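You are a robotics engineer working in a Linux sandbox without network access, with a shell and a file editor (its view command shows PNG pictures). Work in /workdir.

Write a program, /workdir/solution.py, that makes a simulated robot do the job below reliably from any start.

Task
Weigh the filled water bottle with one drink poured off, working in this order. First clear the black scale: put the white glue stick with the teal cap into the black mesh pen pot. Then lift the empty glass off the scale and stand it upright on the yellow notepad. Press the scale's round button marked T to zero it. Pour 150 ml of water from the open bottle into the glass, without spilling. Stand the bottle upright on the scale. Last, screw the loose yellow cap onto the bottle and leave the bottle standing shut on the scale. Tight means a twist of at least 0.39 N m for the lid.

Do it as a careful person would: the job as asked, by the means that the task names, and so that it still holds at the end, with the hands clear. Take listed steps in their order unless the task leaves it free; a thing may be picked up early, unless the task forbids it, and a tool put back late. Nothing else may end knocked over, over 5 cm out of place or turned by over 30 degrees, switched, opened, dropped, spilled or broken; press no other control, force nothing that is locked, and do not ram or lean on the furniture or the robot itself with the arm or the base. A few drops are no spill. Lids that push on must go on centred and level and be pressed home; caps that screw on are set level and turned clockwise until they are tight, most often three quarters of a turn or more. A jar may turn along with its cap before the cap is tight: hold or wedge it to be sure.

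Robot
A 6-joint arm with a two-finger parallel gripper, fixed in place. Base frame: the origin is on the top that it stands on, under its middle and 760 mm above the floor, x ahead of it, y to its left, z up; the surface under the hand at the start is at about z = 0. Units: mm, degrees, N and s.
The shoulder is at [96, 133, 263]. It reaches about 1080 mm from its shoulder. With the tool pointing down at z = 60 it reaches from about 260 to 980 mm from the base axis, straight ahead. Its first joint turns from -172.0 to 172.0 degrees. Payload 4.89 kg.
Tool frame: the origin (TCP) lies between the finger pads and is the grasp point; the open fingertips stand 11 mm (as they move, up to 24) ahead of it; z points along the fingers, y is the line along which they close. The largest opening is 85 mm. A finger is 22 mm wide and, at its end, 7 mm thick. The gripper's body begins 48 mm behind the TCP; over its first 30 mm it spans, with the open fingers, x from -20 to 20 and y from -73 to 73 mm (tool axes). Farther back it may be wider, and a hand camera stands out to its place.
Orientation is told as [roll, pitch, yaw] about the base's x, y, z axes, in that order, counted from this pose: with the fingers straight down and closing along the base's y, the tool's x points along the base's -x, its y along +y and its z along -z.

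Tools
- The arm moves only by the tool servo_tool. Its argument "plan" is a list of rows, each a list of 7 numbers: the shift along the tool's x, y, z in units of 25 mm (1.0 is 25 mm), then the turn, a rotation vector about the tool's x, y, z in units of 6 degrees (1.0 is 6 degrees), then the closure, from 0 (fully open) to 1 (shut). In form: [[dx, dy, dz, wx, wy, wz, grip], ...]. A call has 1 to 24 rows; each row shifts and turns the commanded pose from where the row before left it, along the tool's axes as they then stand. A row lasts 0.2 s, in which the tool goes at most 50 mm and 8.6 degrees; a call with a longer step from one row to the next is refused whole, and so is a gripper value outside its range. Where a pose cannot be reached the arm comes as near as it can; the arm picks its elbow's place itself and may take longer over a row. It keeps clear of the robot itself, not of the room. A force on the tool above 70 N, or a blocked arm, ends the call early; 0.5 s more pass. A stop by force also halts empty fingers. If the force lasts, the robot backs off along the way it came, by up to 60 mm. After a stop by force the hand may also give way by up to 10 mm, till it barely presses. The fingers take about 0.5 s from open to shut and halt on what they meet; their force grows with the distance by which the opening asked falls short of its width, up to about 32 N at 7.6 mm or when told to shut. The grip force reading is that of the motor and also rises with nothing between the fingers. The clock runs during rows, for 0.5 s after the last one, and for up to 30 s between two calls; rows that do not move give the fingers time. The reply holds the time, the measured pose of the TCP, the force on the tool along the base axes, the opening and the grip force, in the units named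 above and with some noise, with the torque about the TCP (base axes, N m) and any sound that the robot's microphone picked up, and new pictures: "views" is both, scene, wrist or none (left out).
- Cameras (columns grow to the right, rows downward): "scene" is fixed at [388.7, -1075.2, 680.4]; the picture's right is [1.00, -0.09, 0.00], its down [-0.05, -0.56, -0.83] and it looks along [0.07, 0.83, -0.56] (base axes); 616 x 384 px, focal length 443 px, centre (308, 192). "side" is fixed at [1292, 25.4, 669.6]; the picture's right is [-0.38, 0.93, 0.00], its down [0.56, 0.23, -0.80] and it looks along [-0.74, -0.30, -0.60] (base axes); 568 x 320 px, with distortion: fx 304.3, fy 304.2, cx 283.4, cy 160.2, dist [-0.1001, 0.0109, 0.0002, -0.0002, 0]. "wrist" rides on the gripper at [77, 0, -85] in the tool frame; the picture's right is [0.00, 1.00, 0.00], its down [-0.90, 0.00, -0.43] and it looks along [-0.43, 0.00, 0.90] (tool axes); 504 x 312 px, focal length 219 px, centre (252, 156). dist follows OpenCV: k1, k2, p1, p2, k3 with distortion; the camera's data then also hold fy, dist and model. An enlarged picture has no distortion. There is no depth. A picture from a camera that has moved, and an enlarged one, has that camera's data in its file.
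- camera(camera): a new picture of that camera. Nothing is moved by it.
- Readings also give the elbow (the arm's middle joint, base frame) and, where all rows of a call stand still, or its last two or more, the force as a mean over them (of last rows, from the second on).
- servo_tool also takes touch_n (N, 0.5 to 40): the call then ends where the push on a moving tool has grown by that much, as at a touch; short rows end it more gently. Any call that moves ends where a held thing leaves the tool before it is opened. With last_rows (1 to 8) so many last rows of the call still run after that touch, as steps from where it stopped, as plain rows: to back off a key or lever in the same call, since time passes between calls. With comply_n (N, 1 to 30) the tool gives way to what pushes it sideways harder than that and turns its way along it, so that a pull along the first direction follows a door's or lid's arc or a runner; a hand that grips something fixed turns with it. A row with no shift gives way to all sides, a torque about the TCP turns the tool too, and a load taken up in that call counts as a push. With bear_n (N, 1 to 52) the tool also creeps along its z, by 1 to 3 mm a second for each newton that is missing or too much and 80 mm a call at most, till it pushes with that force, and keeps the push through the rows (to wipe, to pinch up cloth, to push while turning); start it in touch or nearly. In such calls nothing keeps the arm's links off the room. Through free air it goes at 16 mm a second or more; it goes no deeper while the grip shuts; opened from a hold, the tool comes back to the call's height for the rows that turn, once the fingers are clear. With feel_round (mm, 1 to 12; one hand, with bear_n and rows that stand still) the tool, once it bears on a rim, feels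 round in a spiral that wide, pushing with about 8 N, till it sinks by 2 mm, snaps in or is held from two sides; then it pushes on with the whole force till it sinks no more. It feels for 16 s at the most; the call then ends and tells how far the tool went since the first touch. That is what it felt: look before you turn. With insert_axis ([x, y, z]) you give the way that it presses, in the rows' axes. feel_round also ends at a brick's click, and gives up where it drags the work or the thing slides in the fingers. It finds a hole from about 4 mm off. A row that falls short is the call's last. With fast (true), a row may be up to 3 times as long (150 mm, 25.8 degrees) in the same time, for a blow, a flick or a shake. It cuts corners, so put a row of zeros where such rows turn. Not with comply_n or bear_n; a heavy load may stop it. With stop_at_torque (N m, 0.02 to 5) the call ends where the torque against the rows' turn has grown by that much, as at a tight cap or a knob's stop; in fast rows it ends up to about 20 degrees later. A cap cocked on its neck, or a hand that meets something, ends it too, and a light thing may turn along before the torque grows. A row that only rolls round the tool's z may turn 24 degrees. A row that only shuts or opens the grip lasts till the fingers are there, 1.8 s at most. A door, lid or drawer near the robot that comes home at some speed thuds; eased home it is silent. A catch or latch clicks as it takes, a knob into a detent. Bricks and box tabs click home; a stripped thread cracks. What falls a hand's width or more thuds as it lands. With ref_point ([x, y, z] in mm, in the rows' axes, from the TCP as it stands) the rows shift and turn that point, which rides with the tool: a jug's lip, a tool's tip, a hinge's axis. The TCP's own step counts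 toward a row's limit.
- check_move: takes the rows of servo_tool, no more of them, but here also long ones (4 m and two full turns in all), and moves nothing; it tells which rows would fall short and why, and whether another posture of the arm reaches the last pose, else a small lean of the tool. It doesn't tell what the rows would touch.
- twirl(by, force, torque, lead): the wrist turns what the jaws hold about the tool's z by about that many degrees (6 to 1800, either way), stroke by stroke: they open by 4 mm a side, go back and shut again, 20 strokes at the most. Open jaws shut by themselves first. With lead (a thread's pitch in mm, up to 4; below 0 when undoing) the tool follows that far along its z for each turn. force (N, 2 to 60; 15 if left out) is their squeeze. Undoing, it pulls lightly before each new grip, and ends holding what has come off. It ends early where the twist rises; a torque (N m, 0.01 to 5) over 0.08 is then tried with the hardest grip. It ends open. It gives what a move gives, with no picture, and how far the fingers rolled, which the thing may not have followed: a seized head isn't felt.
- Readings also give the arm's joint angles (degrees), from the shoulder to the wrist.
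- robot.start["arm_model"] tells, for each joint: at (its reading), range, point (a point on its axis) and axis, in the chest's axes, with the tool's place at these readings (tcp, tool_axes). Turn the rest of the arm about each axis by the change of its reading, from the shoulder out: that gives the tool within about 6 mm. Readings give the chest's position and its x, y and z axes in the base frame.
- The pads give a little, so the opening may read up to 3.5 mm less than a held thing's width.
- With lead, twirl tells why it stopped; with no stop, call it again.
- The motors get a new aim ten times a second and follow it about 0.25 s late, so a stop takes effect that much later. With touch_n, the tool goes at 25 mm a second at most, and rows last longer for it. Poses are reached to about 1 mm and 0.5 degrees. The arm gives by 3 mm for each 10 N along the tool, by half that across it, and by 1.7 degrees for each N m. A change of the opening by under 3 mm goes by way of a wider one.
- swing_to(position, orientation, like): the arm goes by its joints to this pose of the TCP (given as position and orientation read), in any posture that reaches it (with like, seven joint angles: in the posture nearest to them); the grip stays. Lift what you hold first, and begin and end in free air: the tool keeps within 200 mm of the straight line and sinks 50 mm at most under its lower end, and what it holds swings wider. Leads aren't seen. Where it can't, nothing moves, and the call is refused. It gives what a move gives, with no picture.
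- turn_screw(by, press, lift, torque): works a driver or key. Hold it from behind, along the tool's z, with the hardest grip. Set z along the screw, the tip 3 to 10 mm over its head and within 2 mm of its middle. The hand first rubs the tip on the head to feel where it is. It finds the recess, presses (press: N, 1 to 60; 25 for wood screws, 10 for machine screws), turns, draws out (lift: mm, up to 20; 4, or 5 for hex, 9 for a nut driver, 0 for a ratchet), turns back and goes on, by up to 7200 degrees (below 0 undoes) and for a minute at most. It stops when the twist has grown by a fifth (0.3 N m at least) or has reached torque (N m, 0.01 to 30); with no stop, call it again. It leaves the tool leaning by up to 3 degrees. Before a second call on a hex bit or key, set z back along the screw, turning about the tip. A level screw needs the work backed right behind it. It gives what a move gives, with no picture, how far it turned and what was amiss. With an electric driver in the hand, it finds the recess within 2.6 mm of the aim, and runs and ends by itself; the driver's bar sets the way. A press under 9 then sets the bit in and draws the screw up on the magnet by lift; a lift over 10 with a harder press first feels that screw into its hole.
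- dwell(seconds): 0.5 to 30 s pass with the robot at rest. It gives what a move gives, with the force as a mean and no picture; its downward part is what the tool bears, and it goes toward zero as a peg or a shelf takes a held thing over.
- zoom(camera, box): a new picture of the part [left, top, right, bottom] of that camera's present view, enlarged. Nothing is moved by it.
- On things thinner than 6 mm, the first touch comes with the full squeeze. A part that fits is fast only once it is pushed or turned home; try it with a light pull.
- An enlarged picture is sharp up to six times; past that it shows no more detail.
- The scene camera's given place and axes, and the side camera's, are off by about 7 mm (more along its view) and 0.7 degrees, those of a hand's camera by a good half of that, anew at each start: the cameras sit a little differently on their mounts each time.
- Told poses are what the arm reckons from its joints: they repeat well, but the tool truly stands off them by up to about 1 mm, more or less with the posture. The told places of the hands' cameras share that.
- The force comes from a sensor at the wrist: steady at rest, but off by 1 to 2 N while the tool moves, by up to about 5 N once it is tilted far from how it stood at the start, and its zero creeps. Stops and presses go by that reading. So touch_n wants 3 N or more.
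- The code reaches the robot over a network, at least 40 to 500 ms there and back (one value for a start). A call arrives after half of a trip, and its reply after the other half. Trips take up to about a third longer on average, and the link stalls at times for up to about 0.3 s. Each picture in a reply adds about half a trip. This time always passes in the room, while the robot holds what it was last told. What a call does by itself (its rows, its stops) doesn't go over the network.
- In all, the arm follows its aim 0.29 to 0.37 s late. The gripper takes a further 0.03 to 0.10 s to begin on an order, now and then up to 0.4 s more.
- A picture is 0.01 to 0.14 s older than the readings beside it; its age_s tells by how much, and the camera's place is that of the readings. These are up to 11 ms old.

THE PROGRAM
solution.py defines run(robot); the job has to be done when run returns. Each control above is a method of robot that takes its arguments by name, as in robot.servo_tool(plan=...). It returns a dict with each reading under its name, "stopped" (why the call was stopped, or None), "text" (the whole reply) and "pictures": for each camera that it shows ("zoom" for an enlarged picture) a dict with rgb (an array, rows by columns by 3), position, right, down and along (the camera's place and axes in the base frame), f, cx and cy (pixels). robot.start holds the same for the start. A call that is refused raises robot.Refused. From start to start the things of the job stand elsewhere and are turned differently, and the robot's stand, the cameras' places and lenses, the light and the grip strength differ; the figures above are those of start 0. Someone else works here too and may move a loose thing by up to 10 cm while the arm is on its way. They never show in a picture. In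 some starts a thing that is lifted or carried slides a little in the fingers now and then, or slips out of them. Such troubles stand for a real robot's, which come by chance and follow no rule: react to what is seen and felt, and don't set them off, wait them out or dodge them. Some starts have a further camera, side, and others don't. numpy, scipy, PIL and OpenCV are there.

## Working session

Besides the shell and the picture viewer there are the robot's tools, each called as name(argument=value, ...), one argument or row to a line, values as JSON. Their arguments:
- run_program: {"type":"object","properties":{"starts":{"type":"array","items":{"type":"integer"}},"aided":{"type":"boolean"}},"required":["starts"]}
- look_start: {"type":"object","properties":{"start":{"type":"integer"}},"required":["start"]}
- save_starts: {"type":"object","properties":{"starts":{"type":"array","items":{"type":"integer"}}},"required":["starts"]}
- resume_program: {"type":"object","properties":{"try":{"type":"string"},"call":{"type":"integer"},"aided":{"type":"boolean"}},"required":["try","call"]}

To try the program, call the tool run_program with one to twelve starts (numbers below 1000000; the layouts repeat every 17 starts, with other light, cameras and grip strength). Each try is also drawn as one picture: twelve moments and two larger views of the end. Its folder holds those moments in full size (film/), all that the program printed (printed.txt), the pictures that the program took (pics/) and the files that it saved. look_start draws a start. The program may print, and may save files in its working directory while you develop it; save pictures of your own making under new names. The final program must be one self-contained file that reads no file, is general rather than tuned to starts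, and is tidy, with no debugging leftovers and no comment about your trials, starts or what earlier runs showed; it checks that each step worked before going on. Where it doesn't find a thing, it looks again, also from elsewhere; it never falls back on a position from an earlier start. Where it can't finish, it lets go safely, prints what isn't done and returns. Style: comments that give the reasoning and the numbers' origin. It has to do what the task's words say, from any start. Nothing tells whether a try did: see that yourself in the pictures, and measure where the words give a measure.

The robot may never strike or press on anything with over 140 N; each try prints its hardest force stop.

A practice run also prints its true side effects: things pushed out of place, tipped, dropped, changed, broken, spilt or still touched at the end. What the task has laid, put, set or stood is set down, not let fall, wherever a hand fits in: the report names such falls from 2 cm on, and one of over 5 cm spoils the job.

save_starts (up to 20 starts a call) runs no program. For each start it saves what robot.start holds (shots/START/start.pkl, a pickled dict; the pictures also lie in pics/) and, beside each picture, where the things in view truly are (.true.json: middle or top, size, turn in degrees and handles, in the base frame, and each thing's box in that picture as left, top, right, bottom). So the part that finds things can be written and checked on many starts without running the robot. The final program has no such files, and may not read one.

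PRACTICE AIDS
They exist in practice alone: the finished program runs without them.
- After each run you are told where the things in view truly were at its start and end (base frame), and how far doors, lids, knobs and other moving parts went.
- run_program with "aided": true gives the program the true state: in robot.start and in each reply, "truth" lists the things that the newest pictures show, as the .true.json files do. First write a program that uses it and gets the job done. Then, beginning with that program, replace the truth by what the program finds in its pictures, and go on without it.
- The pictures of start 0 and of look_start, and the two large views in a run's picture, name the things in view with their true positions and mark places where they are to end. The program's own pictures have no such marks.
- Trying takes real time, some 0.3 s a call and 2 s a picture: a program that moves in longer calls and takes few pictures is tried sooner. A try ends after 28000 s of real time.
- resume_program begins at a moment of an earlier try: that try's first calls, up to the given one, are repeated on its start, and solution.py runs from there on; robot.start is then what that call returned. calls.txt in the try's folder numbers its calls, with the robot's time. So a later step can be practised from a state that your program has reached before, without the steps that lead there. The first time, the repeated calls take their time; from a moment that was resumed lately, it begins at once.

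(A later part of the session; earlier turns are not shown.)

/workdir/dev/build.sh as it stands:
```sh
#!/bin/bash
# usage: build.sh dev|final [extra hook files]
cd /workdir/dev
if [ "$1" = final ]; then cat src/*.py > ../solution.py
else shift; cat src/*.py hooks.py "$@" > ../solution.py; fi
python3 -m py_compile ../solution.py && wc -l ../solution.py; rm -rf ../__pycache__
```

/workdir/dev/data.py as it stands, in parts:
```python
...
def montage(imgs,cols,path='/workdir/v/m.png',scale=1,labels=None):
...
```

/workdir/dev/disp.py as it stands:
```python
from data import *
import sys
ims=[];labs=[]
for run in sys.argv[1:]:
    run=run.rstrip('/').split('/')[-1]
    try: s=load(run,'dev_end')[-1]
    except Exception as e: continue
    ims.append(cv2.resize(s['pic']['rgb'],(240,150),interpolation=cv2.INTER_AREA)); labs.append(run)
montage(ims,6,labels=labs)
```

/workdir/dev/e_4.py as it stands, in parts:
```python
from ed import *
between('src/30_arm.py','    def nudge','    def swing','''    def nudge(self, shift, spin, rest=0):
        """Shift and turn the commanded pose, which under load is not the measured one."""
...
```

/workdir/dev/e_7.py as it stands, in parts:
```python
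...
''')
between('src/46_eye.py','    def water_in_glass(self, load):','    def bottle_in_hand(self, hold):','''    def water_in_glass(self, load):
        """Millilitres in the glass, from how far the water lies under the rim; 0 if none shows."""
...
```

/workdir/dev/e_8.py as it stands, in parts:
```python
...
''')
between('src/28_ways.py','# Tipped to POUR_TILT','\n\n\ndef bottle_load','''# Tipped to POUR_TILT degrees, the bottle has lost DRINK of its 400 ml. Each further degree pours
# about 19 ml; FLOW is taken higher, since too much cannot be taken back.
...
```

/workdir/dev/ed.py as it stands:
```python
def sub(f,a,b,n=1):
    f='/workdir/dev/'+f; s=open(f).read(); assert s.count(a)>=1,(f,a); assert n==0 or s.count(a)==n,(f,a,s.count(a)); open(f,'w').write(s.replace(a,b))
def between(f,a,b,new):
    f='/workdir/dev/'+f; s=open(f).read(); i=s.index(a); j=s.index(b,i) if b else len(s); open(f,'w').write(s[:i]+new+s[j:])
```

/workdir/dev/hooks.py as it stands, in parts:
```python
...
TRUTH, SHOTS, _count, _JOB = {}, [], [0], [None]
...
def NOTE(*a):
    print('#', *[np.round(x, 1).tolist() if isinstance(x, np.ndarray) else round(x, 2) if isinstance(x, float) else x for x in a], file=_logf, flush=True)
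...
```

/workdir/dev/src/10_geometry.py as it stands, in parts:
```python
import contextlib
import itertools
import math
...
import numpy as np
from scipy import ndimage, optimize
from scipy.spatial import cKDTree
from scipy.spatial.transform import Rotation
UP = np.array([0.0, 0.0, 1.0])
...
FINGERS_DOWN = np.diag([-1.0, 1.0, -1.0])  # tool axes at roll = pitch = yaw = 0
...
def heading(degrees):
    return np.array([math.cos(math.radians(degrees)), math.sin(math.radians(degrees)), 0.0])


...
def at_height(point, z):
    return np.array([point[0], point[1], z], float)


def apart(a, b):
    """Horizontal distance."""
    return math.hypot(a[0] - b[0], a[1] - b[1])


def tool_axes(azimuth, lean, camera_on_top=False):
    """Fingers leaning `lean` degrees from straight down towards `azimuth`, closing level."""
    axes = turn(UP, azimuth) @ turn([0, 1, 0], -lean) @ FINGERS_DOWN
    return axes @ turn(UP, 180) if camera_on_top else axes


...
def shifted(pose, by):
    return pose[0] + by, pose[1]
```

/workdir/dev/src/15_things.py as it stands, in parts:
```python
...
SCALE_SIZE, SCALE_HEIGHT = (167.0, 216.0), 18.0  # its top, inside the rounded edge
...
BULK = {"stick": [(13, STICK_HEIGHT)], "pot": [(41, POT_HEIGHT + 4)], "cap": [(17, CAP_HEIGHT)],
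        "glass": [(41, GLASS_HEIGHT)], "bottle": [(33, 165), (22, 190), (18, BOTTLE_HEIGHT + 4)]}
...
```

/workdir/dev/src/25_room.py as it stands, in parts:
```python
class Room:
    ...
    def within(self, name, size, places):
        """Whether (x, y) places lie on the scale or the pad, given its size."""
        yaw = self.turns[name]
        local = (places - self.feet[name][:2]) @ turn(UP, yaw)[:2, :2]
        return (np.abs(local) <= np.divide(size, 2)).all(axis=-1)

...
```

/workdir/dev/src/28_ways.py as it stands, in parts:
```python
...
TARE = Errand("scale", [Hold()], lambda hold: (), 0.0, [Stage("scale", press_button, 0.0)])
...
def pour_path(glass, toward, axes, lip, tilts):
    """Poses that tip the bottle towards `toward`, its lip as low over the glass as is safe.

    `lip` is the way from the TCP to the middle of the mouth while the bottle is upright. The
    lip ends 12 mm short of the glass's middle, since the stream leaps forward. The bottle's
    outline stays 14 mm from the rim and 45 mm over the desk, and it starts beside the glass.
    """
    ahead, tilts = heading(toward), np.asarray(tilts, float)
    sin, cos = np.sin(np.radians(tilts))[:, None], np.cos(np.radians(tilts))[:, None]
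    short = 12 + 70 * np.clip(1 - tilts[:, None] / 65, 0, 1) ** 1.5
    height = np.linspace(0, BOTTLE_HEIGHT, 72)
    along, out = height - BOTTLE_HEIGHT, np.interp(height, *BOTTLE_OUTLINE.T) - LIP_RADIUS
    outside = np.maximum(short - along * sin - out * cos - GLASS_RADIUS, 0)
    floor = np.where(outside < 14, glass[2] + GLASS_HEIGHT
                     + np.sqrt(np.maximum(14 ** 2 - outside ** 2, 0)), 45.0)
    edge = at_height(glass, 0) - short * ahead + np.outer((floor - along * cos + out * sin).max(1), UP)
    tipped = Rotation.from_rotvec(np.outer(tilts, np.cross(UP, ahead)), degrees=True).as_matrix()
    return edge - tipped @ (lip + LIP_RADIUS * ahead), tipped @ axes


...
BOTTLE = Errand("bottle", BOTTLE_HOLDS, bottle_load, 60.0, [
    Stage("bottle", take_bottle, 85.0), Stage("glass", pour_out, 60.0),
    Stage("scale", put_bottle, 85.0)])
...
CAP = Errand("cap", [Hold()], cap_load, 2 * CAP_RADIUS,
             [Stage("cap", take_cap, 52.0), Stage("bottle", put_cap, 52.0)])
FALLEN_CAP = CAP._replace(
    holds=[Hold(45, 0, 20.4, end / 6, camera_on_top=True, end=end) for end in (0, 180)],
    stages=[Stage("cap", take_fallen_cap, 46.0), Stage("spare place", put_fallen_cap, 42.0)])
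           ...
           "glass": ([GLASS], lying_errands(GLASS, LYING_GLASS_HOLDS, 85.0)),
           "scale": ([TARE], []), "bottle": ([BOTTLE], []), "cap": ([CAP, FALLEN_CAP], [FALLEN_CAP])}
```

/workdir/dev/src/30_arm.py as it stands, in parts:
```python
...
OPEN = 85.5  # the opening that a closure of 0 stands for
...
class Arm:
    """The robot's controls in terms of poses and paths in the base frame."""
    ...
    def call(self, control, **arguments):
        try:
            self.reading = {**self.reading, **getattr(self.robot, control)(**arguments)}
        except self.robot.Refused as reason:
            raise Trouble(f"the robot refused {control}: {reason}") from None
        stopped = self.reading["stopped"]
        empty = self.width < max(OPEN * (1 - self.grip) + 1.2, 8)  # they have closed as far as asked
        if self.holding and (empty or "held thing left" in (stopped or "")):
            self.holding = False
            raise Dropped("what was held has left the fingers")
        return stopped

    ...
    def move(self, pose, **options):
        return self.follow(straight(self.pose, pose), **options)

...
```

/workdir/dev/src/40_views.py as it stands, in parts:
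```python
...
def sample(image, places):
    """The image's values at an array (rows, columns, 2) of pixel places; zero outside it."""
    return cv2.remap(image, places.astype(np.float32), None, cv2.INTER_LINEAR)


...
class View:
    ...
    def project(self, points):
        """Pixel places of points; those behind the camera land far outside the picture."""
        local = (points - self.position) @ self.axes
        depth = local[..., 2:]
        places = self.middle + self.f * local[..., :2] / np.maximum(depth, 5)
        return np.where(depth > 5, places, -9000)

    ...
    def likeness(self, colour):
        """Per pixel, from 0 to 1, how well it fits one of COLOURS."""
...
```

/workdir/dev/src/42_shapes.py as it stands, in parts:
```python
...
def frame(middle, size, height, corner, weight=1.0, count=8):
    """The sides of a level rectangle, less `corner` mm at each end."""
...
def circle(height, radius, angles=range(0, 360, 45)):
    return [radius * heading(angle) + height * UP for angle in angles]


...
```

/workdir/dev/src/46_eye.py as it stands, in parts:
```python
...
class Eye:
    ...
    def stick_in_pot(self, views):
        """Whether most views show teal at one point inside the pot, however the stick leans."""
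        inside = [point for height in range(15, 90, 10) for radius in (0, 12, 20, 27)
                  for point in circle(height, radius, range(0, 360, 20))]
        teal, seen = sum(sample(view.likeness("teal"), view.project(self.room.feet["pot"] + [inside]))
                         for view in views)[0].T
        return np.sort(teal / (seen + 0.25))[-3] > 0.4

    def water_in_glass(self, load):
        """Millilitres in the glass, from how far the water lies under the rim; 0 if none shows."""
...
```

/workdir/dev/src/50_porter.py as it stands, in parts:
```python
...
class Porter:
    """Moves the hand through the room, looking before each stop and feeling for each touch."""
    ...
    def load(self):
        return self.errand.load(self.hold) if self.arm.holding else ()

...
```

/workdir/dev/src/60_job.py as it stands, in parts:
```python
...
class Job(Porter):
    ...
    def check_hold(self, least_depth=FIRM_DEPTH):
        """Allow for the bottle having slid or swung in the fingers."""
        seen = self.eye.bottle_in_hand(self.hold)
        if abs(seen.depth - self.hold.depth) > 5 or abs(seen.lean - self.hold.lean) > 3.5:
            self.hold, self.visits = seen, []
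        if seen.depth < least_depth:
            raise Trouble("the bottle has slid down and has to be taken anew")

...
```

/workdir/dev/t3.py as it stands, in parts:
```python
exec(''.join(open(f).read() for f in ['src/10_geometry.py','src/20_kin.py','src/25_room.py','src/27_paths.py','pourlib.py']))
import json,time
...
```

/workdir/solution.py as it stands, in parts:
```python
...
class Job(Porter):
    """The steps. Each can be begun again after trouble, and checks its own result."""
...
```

```bash
cd /workdir/dev; cat > lint.py <<'E'
import ast,re,sys,collections
src=open('/workdir/solution.py').read(); t=ast.parse(src)
names=collections.Counter(n.id for n in ast.walk(t) if isinstance(n,ast.Name) and isinstance(n.ctx,ast.Load))
attrs=collections.Counter(n.attr for n in ast.walk(t) if isinstance(n,ast.Attribute) and isinstance(n.ctx,ast.Load))
for n in t.body:
    if isinstance(n,(ast.Import,ast.ImportFrom)):
        for a in n.names:
            if not names[a.asname or a.name]: print('unused import',a.name)
    if isinstance(n,(ast.FunctionDef,ast.ClassDef)) and not names[n.name]: print('unused',n.name)
    if isinstance(n,ast.Assign):
        for x in ast.walk(n):
            if isinstance(x,ast.Name) and isinstance(x.ctx,ast.Store) and not names[x.id]: print('unused const',x.id)
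    if isinstance(n,ast.ClassDef):
        for m in n.body:
            if isinstance(m,ast.FunctionDef) and not attrs[m.name] and m.name!='__init__': print('unused method',n.name,m.name)
for f in ast.walk(t):
    if isinstance(f,ast.FunctionDef):
        st={x.id for x in ast.walk(f) if isinstance(x,ast.Name) and isinstance(x.ctx,ast.Store)}|{a.arg for a in f.args.args}
        ld={x.id for x in ast.walk(f) if isinstance(x,ast.Name) and isinstance(x.ctx,ast.Load)}
        for v in st-ld-{'_','self'}: print('unused local',f.name,v)
for a in {n.attr for n in ast.walk(t) if isinstance(n,ast.Attribute) and isinstance(n.ctx,ast.Store)}:
    if not attrs[a]: print('unused attr',a)
for i,l in enumerate(src.split('\n'),1):
    if len(l)>100 or l!=l.rstrip(): print('line',i,len(l))
E
./build.sh final; python3 lint.py
```

```text
1916 ../solution.py
unused import ndimage
unused import optimize
unused run
unused local cap_load hold
line 638 103
line 732 101
line 778 101
line 1417 102
```

```bash
cd /workdir/dev; cat > e_9.py <<'E'
from ed import *
sub('src/10_geometry.py','import contextlib\n','''"""Clear and zero a scale, pour 150 ml from a bottle, stand it on the scale and screw it shut.

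Things are found by laying their known shapes over pictures of the wrist camera. Each carry is
planned as a whole against a ball model of the arm, each target is looked at again just before it
is touched, and each load is set down by feel. After a slip or a miss the hand is freed, the desk
is searched afresh and the step is begun again. Units are mm, degrees, N and s, in the base frame.
"""

import contextlib
''')
sub('src/10_geometry.py','from scipy import ndimage, optimize\n','')
sub('src/28_ways.py','''    edge = at_height(glass, 0) - short * ahead + np.outer((floor - along * cos + out * sin).max(1), UP)
''','''    lowest = (floor - along * cos + out * sin).max(axis=1)
    edge = at_height(glass, 0) - short * ahead + np.outer(lowest, UP)
''')
sub('src/28_ways.py','''           "scale": ([TARE], []), "bottle": ([BOTTLE], []), "cap": ([CAP, FALLEN_CAP], [FALLEN_CAP])}''',
'''           "scale": ([TARE], []),
           "bottle": ([BOTTLE], []),
           "cap": ([CAP, FALLEN_CAP], [FALLEN_CAP])}''')
sub('src/30_arm.py','''        empty = self.width < max(OPEN * (1 - self.grip) + 1.2, 8)  # they have closed as far as asked
''','''        empty = self.width < max(OPEN * (1 - self.grip) + 1.2, 8)  # closed as far as was asked
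''')
sub('src/46_eye.py','''        inside = [point for height in range(15, 90, 10) for radius in (0, 12, 20, 27)
                  for point in circle(height, radius, range(0, 360, 20))]
        teal, seen = sum(sample(view.likeness("teal"), view.project(self.room.feet["pot"] + [inside]))
                         for view in views)[0].T
''','''        inside = self.room.feet["pot"] + [[
            point for height in range(15, 90, 10) for radius in (0, 12, 20, 27)
            for point in circle(height, radius, range(0, 360, 20))]]
        teal, seen = sum(sample(view.likeness("teal"), view.project(inside)) for view in views)[0].T
''')
E
python3 e_9.py; ./build.sh final; python3 lint.py
cat > x5.py <<'E'
# injected troubles: things "moved" after the look round, and a bottle held too high
import random as _random
_R5, _DONE = _random.Random(), set()
def _shift(self, name):
    if name in _DONE: return
    if not _DONE: _R5.seed(round(float(self.arm.robot.start['pictures']['scene']['position'][0]) * 100))
    _DONE.add(name)
    for _ in range(100):
        to = self.room.feet[name] + _R5.uniform(60, 100) * heading(_R5.uniform(0, 360))
        others = [(n, f) for n, f in self.room.feet.items() if n != name and n in BULK]
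        on = bool(self.room.within('scale', np.subtract(SCALE_SIZE, 40) if name in ('stick', 'glass') else np.add(SCALE_SIZE, 90), to[:2]))
        if on == (name in ('stick', 'glass')) and to[1] > -470 and to[1] < -60 and np.hypot(*to[:2]) < 1060 and all(apart(to, f) > 85 for n, f in others):
            NOTE('SHIFT', name, self.room.feet[name], to); self.room.feet[name] = to; return
def _take(self, name, inner=Porter.take):
    for n in {'stick': ('stick', 'pot'), 'glass': ('glass', 'pad'), 'bottle': ('bottle',), 'cap': ('cap',)}[name]: _shift(self, n)
    inner(self, name)
Porter.take = _take
def _set_opening(self, opening, inner=Arm.set_opening):
    job = _JOB[0]
    if opening == 0 and job.errand is BOTTLE and 'slid' not in _DONE:
        _DONE.add('slid'); up = _R5.choice((20, 30, 36))
        if _R5.random() < 0.5: Job.check_hold.__defaults__ = (0,)
        NOTE('SLIDE', up, Job.check_hold.__defaults__); self.move(shifted(self.pose, up * UP), speed=30)
    return inner(self, opening)
Arm.set_opening = _set_opening
E
./build.sh dev x5.py
```

```text
1926 ../solution.py
unused run
unused local cap_load hold
2048 ../solution.py
```

run_program(
  starts=[9,101,103,105,107,110],
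  aided=true,
)

```text
start 9: the program ran to its end; ended at 557 s after 300 calls; force stops 0; side effects: none; picture: runs/026_start9/film.png
truly, at the start (base frame, mm): glue stick middle [646.0, -350.0, 67.0], turned 53.0 degrees; empty pen pot middle [1051.0, -310.0, 49.0], turned 160.0 degrees; tumbler middle [562.0, -259.0, 64.0], turned -137.0 degrees; small notepad middle [825.0, -85.0, 4.0], turned 3.0 degrees; kitchen scale tare button middle [655.0, -401.0, 19.0], slid to -0.0 (shut 0.0, open 2.0); water bottle middle [437.0, -253.0, 107.0], turned -139.0 degrees; kitchen scale pan top [600.0, -297.0, 18.0], turned 0.0 degrees; thank you stamp middle [415.0, -70.0, 35.0], turned -27.0 degrees; well done stamp middle [410.0, -140.0, 35.0], turned 14.0 degrees; purple flower stamp middle [371.0, 42.0, 26.0], turned 75.0 degrees; blue moon stamp middle [319.0, 58.0, 26.0], turned 50.0 degrees; blank sheet middle [625.0, -35.0, 0.0], its own corners [[520.0, -183.0, 0.0], [730.0, -184.0, 0.0], [730.0, 113.0, 0.0], [520.0, 113.0, 0.0]], 100% lying open; lid of the green ink pad middle [300.0, -115.0, 10.0], turned -3.0 degrees; stamp tray middle [320.0, 50.0, 9.0], turned 0.0 degrees; green ink pad middle [298.0, -115.0, 6.0], turned -3.0 degrees; orange sun stamp middle [267.0, 42.0, 26.0], turned 25.0 degrees
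truly, at the end (base frame, mm): glue stick middle [1043.0, -312.0, 53.0], turned 31.0 degrees; empty pen pot middle [1050.0, -310.0, 49.0], turned 160.0 degrees; tumbler middle [826.0, -96.0, 54.0], turned 83.0 degrees; small notepad middle [825.0, -85.0, 4.0], turned 3.0 degrees; kitchen scale tare button middle [655.0, -401.0, 19.0], slid to -0.0 (shut 0.0, open 2.0); water bottle middle [602.0, -298.0, 125.0], turned 177.0 degrees; kitchen scale pan top [600.0, -297.0, 18.0], turned 0.0 degrees; lid middle [602.0, -298.0, 228.0], turned 144.0 degrees; kitchen scale middle [600.0, -315.0, 9.0], turned 0.0 degrees; well done stamp middle [410.0, -140.0, 35.0], turned 14.0 degrees
truly, parts that move: kitchen scale tare button slides from 0 (shut) to 2 (open) mm: -0 at the start, -0 to 1.5 on the way, -0 at the end; spray bottle trigger turns from 0 (shut) to 20 (open) degrees: -0 at the start, -0 to -0 on the way, -0 at the end; desk lamp switch slides from 0 (shut) to 2 (open) mm: -0 at the start, -0 to -0 on the way, -0 at the end
Trouble: there is no clear way to handle the stick
Trouble: the bottle has slid down and has to be taken anew
All done.

start 101: the program ran to its end; ended at 515 s after 260 calls; force stops 0; side effects: none; picture: runs/026_start101/film.png
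truly, at the start (base frame, mm): glue stick middle [666.0, -319.0, 67.0], turned 97.0 degrees; empty pen pot middle [773.0, -353.0, 49.0], turned 53.0 degrees; tumbler middle [593.0, -412.0, 64.0], turned -73.0 degrees; small notepad middle [825.0, -135.0, 4.0], turned 3.0 degrees; kitchen scale tare button middle [655.0, -451.0, 19.0], slid to -0.0 (shut 0.0, open 2.0); water bottle middle [450.0, -441.0, 107.0], turned -30.0 degrees; kitchen scale pan top [600.0, -347.0, 18.0], turned 0.0 degrees; blank sheet middle [625.0, -85.0, 0.0], its own corners [[520.0, -233.0, 0.0], [730.0, -234.0, 0.0], [730.0, 63.0, 0.0], [520.0, 63.0, 0.0]], 100% lying open; pen middle [650.0, 110.0, 5.0], turned 4.0 degrees; thank you stamp middle [415.0, -120.0, 35.0], turned -27.0 degrees; purple flower stamp middle [371.0, -8.0, 26.0], turned 75.0 degrees; marker pen middle [650.0, 165.0, 9.0], turned -3.0 degrees; well done stamp middle [410.0, -190.0, 35.0], turned 14.0 degrees; blue moon stamp middle [319.0, 8.0, 26.0], turned 50.0 degrees
truly, at the end (base frame, mm): glue stick middle [773.0, -352.0, 53.0], turned 77.0 degrees; empty pen pot middle [773.0, -353.0, 49.0], turned 53.0 degrees; tumbler middle [826.0, -147.0, 54.0], turned -53.0 degrees; small notepad middle [825.0, -135.0, 4.0], turned 3.0 degrees; kitchen scale tare button middle [655.0, -451.0, 19.0], slid to -0.0 (shut 0.0, open 2.0); water bottle middle [603.0, -354.0, 125.0], turned -73.0 degrees; lid middle [603.0, -354.0, 228.0], turned 132.0 degrees; kitchen scale middle [600.0, -365.0, 9.0], turned 0.0 degrees; well done stamp middle [410.0, -190.0, 35.0], turned 14.0 degrees
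truly, parts that move: kitchen scale tare button slides from 0 (shut) to 2 (open) mm: -0 at the start, -0 to 1.5 on the way, -0 at the end; spray bottle trigger turns from 0 (shut) to 20 (open) degrees: -0 at the start, -0 to -0 on the way, -0 at the end; desk lamp switch slides from 0 (shut) to 2 (open) mm: -0 at the start, -0 to -0 on the way, -0 at the end
Trouble: the fingers did not close on the bottle
All done.

start 103: the program ran to its end; ended at 739 s after 335 calls; force stops 0; side effects: none; picture: runs/026_start103/film.png
truly, at the start (base frame, mm): glue stick middle [582.0, -413.0, 67.0], turned -108.0 degrees; empty pen pot middle [949.0, -427.0, 49.0], turned 53.0 degrees; tumbler middle [613.0, -329.0, 64.0], turned -73.0 degrees; small notepad middle [875.0, -135.0, 4.0], turned 3.0 degrees; kitchen scale tare button middle [705.0, -451.0, 19.0], slid to -0.0 (shut 0.0, open 2.0); water bottle middle [314.0, -426.0, 107.0], turned 149.0 degrees; kitchen scale pan top [650.0, -347.0, 18.0], turned 0.0 degrees; lid middle [280.0, -340.0, 7.0], turned 0.0 degrees
truly, at the end (base frame, mm): glue stick middle [951.0, -426.0, 53.0], turned -148.0 degrees; empty pen pot middle [949.0, -427.0, 49.0], turned 53.0 degrees; tumbler middle [876.0, -145.0, 54.0], turned -53.0 degrees; small notepad middle [875.0, -135.0, 4.0], turned 3.0 degrees; kitchen scale tare button middle [705.0, -451.0, 19.0], slid to -0.0 (shut 0.0, open 2.0); water bottle middle [652.0, -345.0, 125.0], turned 143.0 degrees; kitchen scale pan top [650.0, -347.0, 18.0], turned 0.0 degrees; lid middle [652.0, -345.0, 228.0], turned 138.0 degrees; kitchen scale middle [650.0, -365.0, 9.0], turned 0.0 degrees; well done stamp middle [460.0, -190.0, 35.0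], turned 14.0 degrees
truly, parts that move: kitchen scale tare button slides from 0 (shut) to 2 (open) mm: -0 at the start, -0 to 1.5 on the way, -0 at the end; spray bottle trigger turns from 0 (shut) to 20 (open) degrees: -0 at the start, -0 to -0 on the way, -0 at the end; desk lamp switch slides from 0 (shut) to 2 (open) mm: -0 at the start, -0 to -0 on the way, -0 at the end
Trouble: there is no clear way to handle the stick
Trouble: the bottle is not where it was
Trouble: the fingers did not close on the bottle
All done.

start 105: the program ran to its end; ended at 635 s after 305 calls; force stops 1, the hardest at 70 N; side effects: none; picture: runs/026_start105/film.png
truly, at the start (base frame, mm): glue stick middle [611.0, -272.0, 67.0], turned 7.0 degrees; empty pen pot middle [997.0, -387.0, 49.0], turned 0.0 degrees; tumbler middle [622.0, -353.0, 64.0], turned 97.0 degrees; small notepad middle [875.0, -135.0, 4.0], turned 3.0 degrees; kitchen scale tare button middle [705.0, -451.0, 19.0], slid to -0.0 (shut 0.0, open 2.0); water bottle middle [174.0, -397.0, 107.0], turned 89.0 degrees; kitchen scale pan top [650.0, -347.0, 18.0], turned 0.0 degrees; well done stamp middle [460.0, -190.0, 35.0], turned 14.0 degrees; lid of the green ink pad middle [350.0, -165.0, 10.0], turned -3.0 degrees; green ink pad middle [348.0, -165.0, 6.0], turned -3.0 degrees; thank you stamp middle [465.0, -120.0, 35.0], turned -27.0 degrees; lid middle [280.0, -340.0, 7.0], turned 0.0 degrees
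truly, at the end (base frame, mm): glue stick middle [993.0, -384.0, 53.0], turned 56.0 degrees; empty pen pot middle [997.0, -387.0, 49.0], turned 0.0 degrees; tumbler middle [876.0, -146.0, 54.0], turned 117.0 degrees; small notepad middle [875.0, -135.0, 4.0], turned 3.0 degrees; kitchen scale tare button middle [705.0, -451.0, 19.0], slid to -0.0 (shut 0.0, open 2.0); water bottle middle [650.0, -348.0, 125.0], turned 98.0 degrees; lid middle [650.0, -348.0, 228.0], turned 132.0 degrees; kitchen scale middle [650.0, -365.0, 9.0], turned 0.0 degrees; well done stamp middle [460.0, -190.0, 35.0], turned 14.0 degrees
truly, parts that move: kitchen scale tare button slides from 0 (shut) to 2 (open) mm: -0 at the start, -0 to 1.5 on the way, -0 at the end; spray bottle trigger turns from 0 (shut) to 20 (open) degrees: -0 at the start, -0 to -0 on the way, -0 at the end; desk lamp switch slides from 0 (shut) to 2 (open) mm: -0 at the start, -0 to -0 on the way, -0 at the end
Trouble: there is no clear way to handle the stick
Trouble: the arm was stopped: stopped in row 6: the force on the tool passed its limit at 70 N (the readings are from after the stop); the commanded pose is now the measured one
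All done.

start 107: the program ran to its end; ended at 569 s after 322 calls; force stops 0; side effects: none; picture: runs/026_start107/film.png
truly, at the start (base frame, mm): glue stick middle [619.0, -375.0, 67.0], turned -166.0 degrees; empty pen pot middle [1059.0, -286.0, 49.0], turned -57.0 degrees; tumbler middle [624.0, -254.0, 64.0], turned -36.0 degrees; small notepad middle [825.0, -85.0, 4.0], turned 3.0 degrees; kitchen scale tare button middle [655.0, -401.0, 19.0], slid to -0.0 (shut 0.0, open 2.0); water bottle middle [445.0, -310.0, 107.0], turned -26.0 degrees; kitchen scale pan top [600.0, -297.0, 18.0], turned 0.0 degrees; lid middle [230.0, -290.0, 7.0], turned 0.0 degrees
truly, at the end (base frame, mm): glue stick middle [1051.0, -289.0, 53.0], turned -177.0 degrees; empty pen pot middle [1058.0, -286.0, 49.0], turned -58.0 degrees; tumbler middle [827.0, -96.0, 54.0], turned -96.0 degrees; small notepad middle [825.0, -85.0, 4.0], turned 3.0 degrees; kitchen scale tare button middle [655.0, -401.0, 19.0], slid to -0.0 (shut 0.0, open 2.0); water bottle middle [600.0, -297.0, 125.0], turned -40.0 degrees; lid middle [600.0, -297.0, 228.0], turned 138.0 degrees; kitchen scale middle [600.0, -315.0, 9.0], turned 0.0 degrees; well done stamp middle [410.0, -140.0, 35.0], turned 14.0 degrees
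truly, parts that move: kitchen scale tare button slides from 0 (shut) to 2 (open) mm: -0 at the start, -0 to 1.5 on the way, -0 at the end; spray bottle trigger turns from 0 (shut) to 20 (open) degrees: -0 at the start, -0 to -0 on the way, -0 at the end; desk lamp switch slides from 0 (shut) to 2 (open) mm: -0 at the start, -0 to -0 on the way, -0 at the end
Trouble: the pot is not where it was
Trouble: the bottle has slid down and has to be taken anew
All done.

start 110: the program ran to its end; ended at 1609 s after 770 calls; force stops 0; side effects: water bottle tipped; spilled 174 ml or g; something was spilt; picture: runs/026_start110/film.png
truly, at the start (base frame, mm): glue stick middle [671.0, -422.0, 67.0], turned -78.0 degrees; empty pen pot middle [821.0, -384.0, 49.0], turned -142.0 degrees; tumbler middle [629.0, -328.0, 64.0], turned 118.0 degrees; small notepad middle [976.0, -337.0, 4.0], turned 79.0 degrees; kitchen scale tare button middle [705.0, -451.0, 19.0], slid to -0.0 (shut 0.0, open 2.0); water bottle middle [508.0, -466.0, 107.0], turned 18.0 degrees; kitchen scale pan top [650.0, -347.0, 18.0], turned 0.0 degrees; lid middle [280.0, -340.0, 7.0], turned 0.0 degrees
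truly, at the end (base frame, mm): glue stick middle [819.0, -382.0, 53.0], turned -66.0 degrees; empty pen pot middle [821.0, -384.0, 49.0], turned -142.0 degrees; tumbler middle [988.0, -340.0, 54.0], turned 128.0 degrees; small notepad middle [976.0, -337.0, 4.0], turned 79.0 degrees; kitchen scale tare button middle [705.0, -451.0, 19.0], slid to -0.0 (shut 0.0, open 2.0); water bottle middle [378.0, -750.0, -729.0], turned 174.0 degrees; kitchen scale pan top [650.0, -347.0, 18.0], turned 0.0 degrees; thank you stamp middle [465.0, -120.0, 35.0], turned -27.0 degrees; well done stamp middle [460.0, -190.0, 35.0], turned 14.0 degrees; purple flower stamp middle [421.0, -8.0, 26.0], turned 75.0 degrees; lid of the green ink pad middle [350.0, -165.0, 10.0], turned -3.0 degrees; green ink pad middle [348.0, -165.0, 6.0], turned -3.0 degrees
truly, parts that move: kitchen scale tare button slides from 0 (shut) to 2 (open) mm: -0 at the start, -0 to 1.5 on the way, -0 at the end; spray bottle trigger turns from 0 (shut) to 20 (open) degrees: -0 at the start, -0 to -0 on the way, -0 at the end; desk lamp switch slides from 0 (shut) to 2 (open) mm: -0 at the start, -0 to -0 on the way, -0 at the end
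Trouble: there is no clear way to handle the stick
Trouble: there is no clear way to handle the glass
Trouble: the glass is not seen to hold its drink
Trouble: the glass is not seen to hold its drink
Trouble: the glass is not seen to hold its drink
Trouble: not to be found: bottle
Trouble: not to be found: bottle
Trouble: not to be found: bottle
Trouble: not to be found: bottle
Trouble: not to be found: bottle
Trouble: not to be found: bottle
Trouble: not to be found: bottle
Not done: pouring 150 ml; the bottle onto the scale; screwing the cap tight
```

```bash
cd /workdir/dev; for d in ../runs/026*; do echo $d; grep -h "SHIFT\|SLIDE\|# water" $d/log.txt | cut -c1-70 | tr '\n' ' '; echo; done; python3 summ.py ../runs/026* | grep -v "held thing left\|# weak"; python3 disp.py ../runs/026*
```

```text
../runs/026_start101
# SHIFT stick [665.9, -318.7, 18.0] [574.7, -322.8, 18.0] # SHIFT pot [773.5, -352.8, 0.0] [861.4, -331.6, 0.0] # SHIFT glass [592.5, -410.5, 18.0] [654.5, -431.4, 18.0] # SHIFT pad [825.5, -145.8, 0.0] [882.1, -175.1, 0.0] # SHIFT bottle [449.8, -440.5, 0.0] [431.2, -356.7, 0.0] # SLIDE 36 (0,) # water 154.66 # SHIFT cap [229.3, -340.5, 0.0] [136.2, -350.8, 0.0] 
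../runs/026_start103
# SHIFT stick [582.8, -413.0, 18.0] [675.6, -394.1, 18.0] # SHIFT pot [950.7, -427.0, 0.0] [914.0, -340.3, 0.0] # SHIFT glass [612.2, -328.7, 18.0] [682.7, -369.9, 18.0] # SHIFT pad [876.0, -145.1, 0.0] [842.0, -205.7, 0.0] # SHIFT bottle [314.8, -426.4, 0.0] [408.5, -412.9, 0.0] # SLIDE 36 (0,) # water 145.01 # SHIFT cap [279.7, -341.1, 0.0] [300.9, -405.0, 0.0] 
../runs/026_start105
# SHIFT stick [611.8, -272.2, 18.0] [690.0, -279.7, 18.0] # SHIFT pot [999.3, -387.2, 0.0] [936.9, -324.4, 0.0] # SHIFT glass [621.3, -352.8, 18.0] [691.4, -373.2, 18.0] # SHIFT pad [876.1, -145.9, 0.0] [927.8, -103.2, 0.0] # SHIFT bottle [174.0, -397.1, 0.0] [225.6, -465.7, 0.0] # SLIDE 30 (82.0,) # water 151.36 # SHIFT cap [279.4, -340.2, 0.0] [257.4, -267.4, 0.0] 
../runs/026_start107
# SHIFT stick [619.1, -374.8, 18.0] [551.7, -353.9, 18.0] # SHIFT pot [1060.8, -286.6, 0.0] [978.8, -303.9, 0.0] # SHIFT glass [624.0, -253.6, 18.0] [581.5, -329.7, 18.0] # SHIFT pad [825.8, -96.5, 0.0] [899.8, -81.3, 0.0] # SHIFT bottle [444.8, -309.7, 0.0] [374.9, -358.9, 0.0] # SLIDE 20 (82.0,) # water 141.91 # water 160.36 # SHIFT cap [229.6, -289.7, 0.0] [279.7, -369.4, 0.0] 
../runs/026_start110
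# SHIFT stick [671.1, -422.4, 18.0] [593.6, -424.5, 18.0] # SHIFT pot [821.5, -385.1, 0.0] [909.9, -370.7, 0.0] # SHIFT glass [628.3, -328.6, 18.0] [683.3, -408.2, 18.0] # SHIFT pad [986.8, -340.1, 0.0] [904.9, -332.9, 0.0] # SHIFT bottle [507.6, -465.5, 0.0] [498.1, -386.2, 0.0] # SLIDE 30 (0,) # water 0.0 # water 0.0 # water 0.0 # water 0.0 # water 0.0 # water 0.0 # water 0.0 # water 0.0 # water 0.0 # water 0.0 # water 0.0 # water 0.0 
../runs/026_start9
# SHIFT stick [646.1, -350.3, 18.0] [546.3, -349.0, 18.0] # SHIFT pot [1052.9, -310.5, 0.0] [1029.5, -239.2, 0.0] # SHIFT glass [561.3, -259.3, 18.0] [631.1, -313.6, 18.0] # SHIFT pad [825.7, -96.0, 0.0] [908.2, -143.9, 0.0] # SHIFT bottle [436.8, -253.7, 0.0] [388.6, -212.9, 0.0] # SLIDE 20 (82.0,) # water 147.09 # SHIFT cap [229.4, -291.0, 0.0] [181.8, -336.7, 0.0] 
== ../runs/026_start101
    # saw pad [803.0, -147.8, 0.0] belief 1.36 err [-22.5, -2.3, 0.0] after 80 157.2 
    # saw pad [833.1, -146.0, 0.0] belief 1.25 err [7.5, -0.5, 0.0] after 83 161.1 
   # TROUBLE Trouble the fingers did not close on the bottle
    slid water bottle [-11.7  -0.3   3.6] -> [-14.8  -0.6   6.1] tilt 4
   touch 0.4 -0.2 0.0 0.4 -0.17 | hand 94.5/70.0 97.0/68.0 97.0/68.0 90.5/75.5 | belief sca 1.31 pad 1.25 pot 1.65 bot 1.38 gla 1.72 sti 1.86 cap 1.78
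   twist 0.25 0.35 0.47 0.46 | dw -7.3 -6.79 -7 -6.74 | 258 513.9 
== ../runs/026_start103
   # TROUBLE Trouble there is no clear way to handle the stick
   # TROUBLE Lost the bottle is not where it was
   # TROUBLE Trouble the fingers did not close on the bottle
   295 652.0 sv bear_n=10 feel_round=4 5 p 651,-346.1,249.7 o 0.2,0.1,109.2 F -0.78,0.23,7.9 M 0.05,-0.04,-0.02 w 31.1 34.1 | the tool went since the first touch: [0.8, 0.1, -0.1]
    slid glue stick [10.3 -0.2 48.5] -> [18.9  0.3 44.8] tilt 0
   touch 0.39 0.04 0.9 1.5 6.1 0.13 | hand 93.5/70.0 94.0/70.0 95.0/69.0 94.5/69.5 | belief sca 1.35 pad 1.64 pot 1.36 bot 1.57 gla 1.77 sti 1.65 cap 1.80
   twist 0.29 0.36 0.52 0.49 | dw -4.19 -4.63 -4.06 -3.55 | 333 738.0 
== ../runs/026_start105
   # TROUBLE Trouble there is no clear way to handle the stick
   # TROUBLE Trouble the arm was stopped: stopped in row 6: the force on the tool passed its limit at 70 N (the readings are from after the stop); the commanded pose is now the measured one
    slid glue stick [11.7 -0.6 47.6] -> [20.7 -0.5 44.8] tilt 1
   touch -0.21 0.94 0.5 23.1 1.7 -0.6 0.73 | hand 96.5/68.0 95.0/69.5 96.0/68.5 95.0/69.5 | belief sca 1.34 pad 1.38 pot 1.51 bot 1.70 gla 1.63 sti 1.61 cap 1.83
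   twist 0.22 0.35 0.37 0.46 0.45 | dw -5.58 -4.52 -4.15 | 303 633.6 
== ../runs/026_start107
    # saw pad [825.1, -100.9, 0.0] belief 1.84 err [-0.4, -5.4, 0.0] after 35 41.5 s
   # TROUBLE Lost the pot is not where it was
   # TROUBLE Trouble the bottle has slid down and has to be taken anew
    slid glue stick [19.9  0.4 45. ] -> [-32.5   0.2  42.2] tilt 0
    slid water bottle [-23.    0.1   6.9] -> [-10.3  -0.7   3.2] tilt 1
   touch 1.14 -0.03 0.4 -0.2 -0.8 0.4 -0.07 | hand 81.5/69.5 95.0/70.5 95.0/70.5 95.5/70.0 95.0/70.5 97.0/69.0 96.0/69.5 | belief sca 1.32 pad 1.64 pot 1.72 bot 1.30 gla 1.59 sti 1.66 cap 1.72
   twist 0.21 0.35 0.43 0.41 | dw -4.62 -3.79 -4 -3.86 -3.58 -3.51 | 320 569.1 
== ../runs/026_start110
   # TROUBLE Trouble there is no clear way to handle the stick
   # TROUBLE Trouble there is no clear way to handle the glass
    moved sticky notes [999.0, -182.0, 5.0] -> [991.0, -172.0, 5.0] tilt 0 yaw -21.0 | after 197 407.8 sv  10 p 922.9,-197.9,215.4 o 3.4,70.5,1
    moved sticky notes [991.0, -172.0, 5.0] -> [1004.0, -165.0, 5.0] tilt 0 yaw -15.0 | after 201 412.8 sv  14 p 1002.8,-254.7,202 o -46.1,62.9,
   # TROUBLE Trouble the glass is not seen to hold its drink
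    moved water bottle [506.0, -468.0, 109.0] -> [511.0, -482.0, 107.0] tilt 0 yaw 17.0 | after 241 521.5 sv  1 p 508.1,-467.5,196.6 o -0.4,70.6,1
   # TROUBLE Trouble the glass is not seen to hold its drink
   # TROUBLE Trouble the glass is not seen to hold its drink
   489 1120.5 sv  1 p 514,-488.6,124.8 o 2.4,85,122.5 F -2.42,0.1,-1.18 M -0.13,-0.13,0.27 w 84.4 0.2 | heard: thud, thud
    moved water bottle [517.0, -494.0, 108.0] -> [469.0, -762.0, -727.0] tilt 90 yaw -175.0 | after 489 1120.5 sv  1 p 514,-488.6,124.8 o 2.4,85,122.5
    moved water bottle [469.0, -762.0, -727.0] -> [378.0, -750.0, -729.0] tilt 90 yaw 174.0 | after 490 1123.6 sv  11 p 469.5,-411.2,132.5 o 2.4,85,12
   # TROUBLE Lost not to be found: bottle
   # TROUBLE Lost not to be found: bottle
   # TROUBLE Lost not to be found: bottle
   # TROUBLE Lost not to be found: bottle
   # TROUBLE Lost not to be found: bottle
   # TROUBLE Lost not to be found: bottle
   # TROUBLE Lost not to be found: bottle
    slid water bottle [-52.4   0.9  10.7] -> [-84.4   3.3  20.8] tilt 61
    slid water bottle [-84.4   3.3  20.8] -> [-82.2  -1.2  28.7] tilt 8
    slid water bottle [-82.2  -1.2  28.7] -> [-86.6   2.6  20.8] tilt 62
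    slid water bottle [-86.6   2.6  20.8] -> [-81.6  -0.   31.4] tilt 10
    slid water bottle [-81.6  -0.   31.4] -> [-83.6   2.6  29.7] tilt 62
    slid water bottle [-83.6   2.6  30.1] -> [-10.7  -0.2   1.1] tilt 1
    slid water bottle [-11.4  -0.6   1.3] -> [-15.2  -0.1   1.4] tilt 63
    slid water bottle [-15.3  -0.    1.3] -> [-17.    0.3   4.4] tilt 2
    slid water bottle [-16.7  -0.5   4.1] -> [-10.8  -0.1   1.7] tilt 0
    slid water bottle [-10.8  -0.1   1.7] -> [-17.    0.2   3.9] tilt 2
    slid water bottle [-16.3   0.4   3.4] -> [-16.6   0.3   6.6] tilt 3
   touch 4.0 0.7 41.5 0.0 -0.2 | hand 53.0/75.5 57.5/70.5 57.5/70.5 57.5/70.5 57.5/70.5 57.5/70.5 57.5/70.5 57.5/70.5 57.5/70.5 95.0/80.5 95.0/80.5 92.5/77.5 92.0/78.0 92.5/77.5 88.5/79.0 89.5/77.5 88.5/79.0 89.5/77.5 94.5/81.5 90.0/77.0 90.0/77.5 89.5/78.0 89.5/78.0 89.5/78.0 89.5/78.0 88.0/85.0 88.5/84.0 | belief sca 1.37 pad 1.25 pot 1.58 bot 1.47 gla 1.47 sti 1.68 cap 2.26
   twist | dw -5.23 -5.25 -4.68 -4.72 -4.78 -4.59 -3.86 -4.54 -4.48 -4.25 -3.89 -4.21 -4.7 -4.48 -5.27 -3.79 -4.46 -4.11 -4.5 -4.28 -4.11 -4.61 -4.26 -3.62 -3.79 -4.41 -4.06 -4 -4.35 -4.2 -4.62 -4.79 -4.22 -5.06 -4.24 -3.48 -4.91 -4.53 | 768 1607.7
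== ../runs/026_start9
   # TROUBLE Trouble there is no clear way to handle the stick
   # TROUBLE Trouble the bottle has slid down and has to be taken anew
    slid glue stick [26.3  1.7 57.6] -> [-31.6  -1.   42.8] tilt 0
    slid water bottle [-25.1  -0.1   7.6] -> [-10.5   0.3   4.4] tilt 0
   touch 14.54 -0.63 0.8 -0.5 0.4 -0.3 0.43 | hand 79.5/69.5 94.5/70.0 94.0/70.5 95.0/70.0 94.0/71.0 | belief sca 1.35 pad 1.31 pot 1.69 bot 1.37 gla 1.64 sti 1.78 cap 1.77
   twist 0.27 0.45 0.48 | dw -5.33 -4.06 -4.17 -4.49 | 298 556.8 
```

View /workdir/v/m.png

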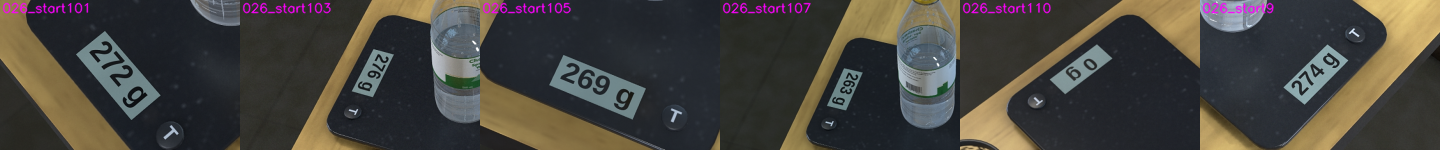

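```bash
cd /workdir/dev; cat > w9.py <<'E'
from vz import *
S=load('026_start110','.*water_in_glass.*enlarged')
H=load('026_start110','.*bottle_in_hand')
L=[H[0],H[2],H[3],S[0],S[3],S[4],S[7],S[11],H[-1]]
montage([s['pic']['rgb'] for s in L],3,labels=[s['call'] for s in L])
E
python3 w9.py
cat > w10.py <<'E'
from vz import *
import glob
for d in sorted(glob.glob('../runs/02[2-6]*')):
    if '110' in d: continue
    out=[]; lean=None; T=[]
    for l in open(d+'/log.txt'):
        m=re.match(r'# plan bottle \((?:np.float64\()?([\d.]+)',l)
        if m: lean=float(m[1])
        m=re.match(r'\d+ [\d.]+ dw seconds=(\d)  p \S+ o (\S+)',l)
        if m and lean:
            R=Ro.from_euler('xyz',eval(m[2]),degrees=True).as_matrix()@FINGERS_DOWN
            T.append(math.degrees(math.asin(abs(R[2,1]))) if R[2,1] else 0)
            ax=R@tool_axes(0,lean,True).T@UP; T[-1]=math.degrees(math.acos(ax[2]))
        m=re.match(r'# water ([\d.]+)',l)
        if m: out.append(' '.join('%.2f'%t for t in T if t>80)+' -> '+m[1]); T=[]
    print(d[8:],' | '.join(out))
E
python3 w10.py
```

```text
022_start0 84.09 84.81 85.25 85.25 -> 0.0
022_start1 84.69 85.03 85.05 85.10 85.57 -> 153.59
022_start2 84.28 84.78 85.28 85.28 -> 134.73
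022_start3 84.40 84.93 85.28 85.28 -> 151.09
022_start5 83.89 85.04 85.28 85.38 -> 141.74
022_start7 84.34 85.41 85.41 -> 151.62
023_start29 84.65 85.13 85.34 85.52 85.52 -> 0.0
023_start30 84.62 85.02 85.43 85.43 -> 126.14
023_start31 84.73 85.03 85.43 85.52 -> 145.42
023_start32 84.72 85.10 85.38 85.38 -> 147.24
023_start33 84.50 85.34 85.35 85.35 -> 135.64
023_start34 84.57 85.10 85.41 85.41 -> 136.8
023_start35 84.50 85.10 85.41 85.41 -> 135.92
023_start36 84.31 85.12 85.39 85.39 -> 146.85
024_start10 84.43 85.08 85.57 85.57 -> 151.74
024_start19 84.52 84.98 85.51 85.51 -> 143.45
024_start31 84.77 84.94 85.47 85.47 -> 148.16
024_start4 84.67 85.21 85.21 85.39 85.57 -> 151.22
025_start12 83.90 84.52 84.52 85.22 85.22 -> 139.08 | 84.24 85.28 85.42 85.42 -> 147.46
025_start14 83.59 83.95 84.43 84.43 -> 131.14 | 84.43 85.52 85.52 -> 150.89
025_start25 81.90 82.47 82.85 82.85 -> 0.0 | 81.85 82.61 82.92 82.92 -> 98.27 | 84.49 85.70 85.70 -> 149.96
025_start30 83.59 84.17 84.28 84.78 84.78 -> 130.02 | 84.62 85.22 85.73 85.73 -> 150.91
025_start6 82.77 83.42 83.79 83.79 -> 107.05 | 85.16 85.89 85.89 86.39 86.39 -> 163.99
025_start9 83.54 83.89 84.36 84.36 -> 130.26 | 84.67 85.08 85.60 85.60 -> 159.98
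026_start101 84.59 84.94 85.31 85.52 85.52 -> 154.66
026_start103 84.43 85.29 85.34 85.63 85.63 -> 145.01
026_start105 84.40 85.06 85.76 85.76 -> 151.36
026_start107 84.37 85.10 85.39 85.39 -> 141.91 | 84.90 85.48 85.92 85.92 -> 160.36
026_start9 84.63 85.28 85.16 85.29 85.51 -> 147.09
```

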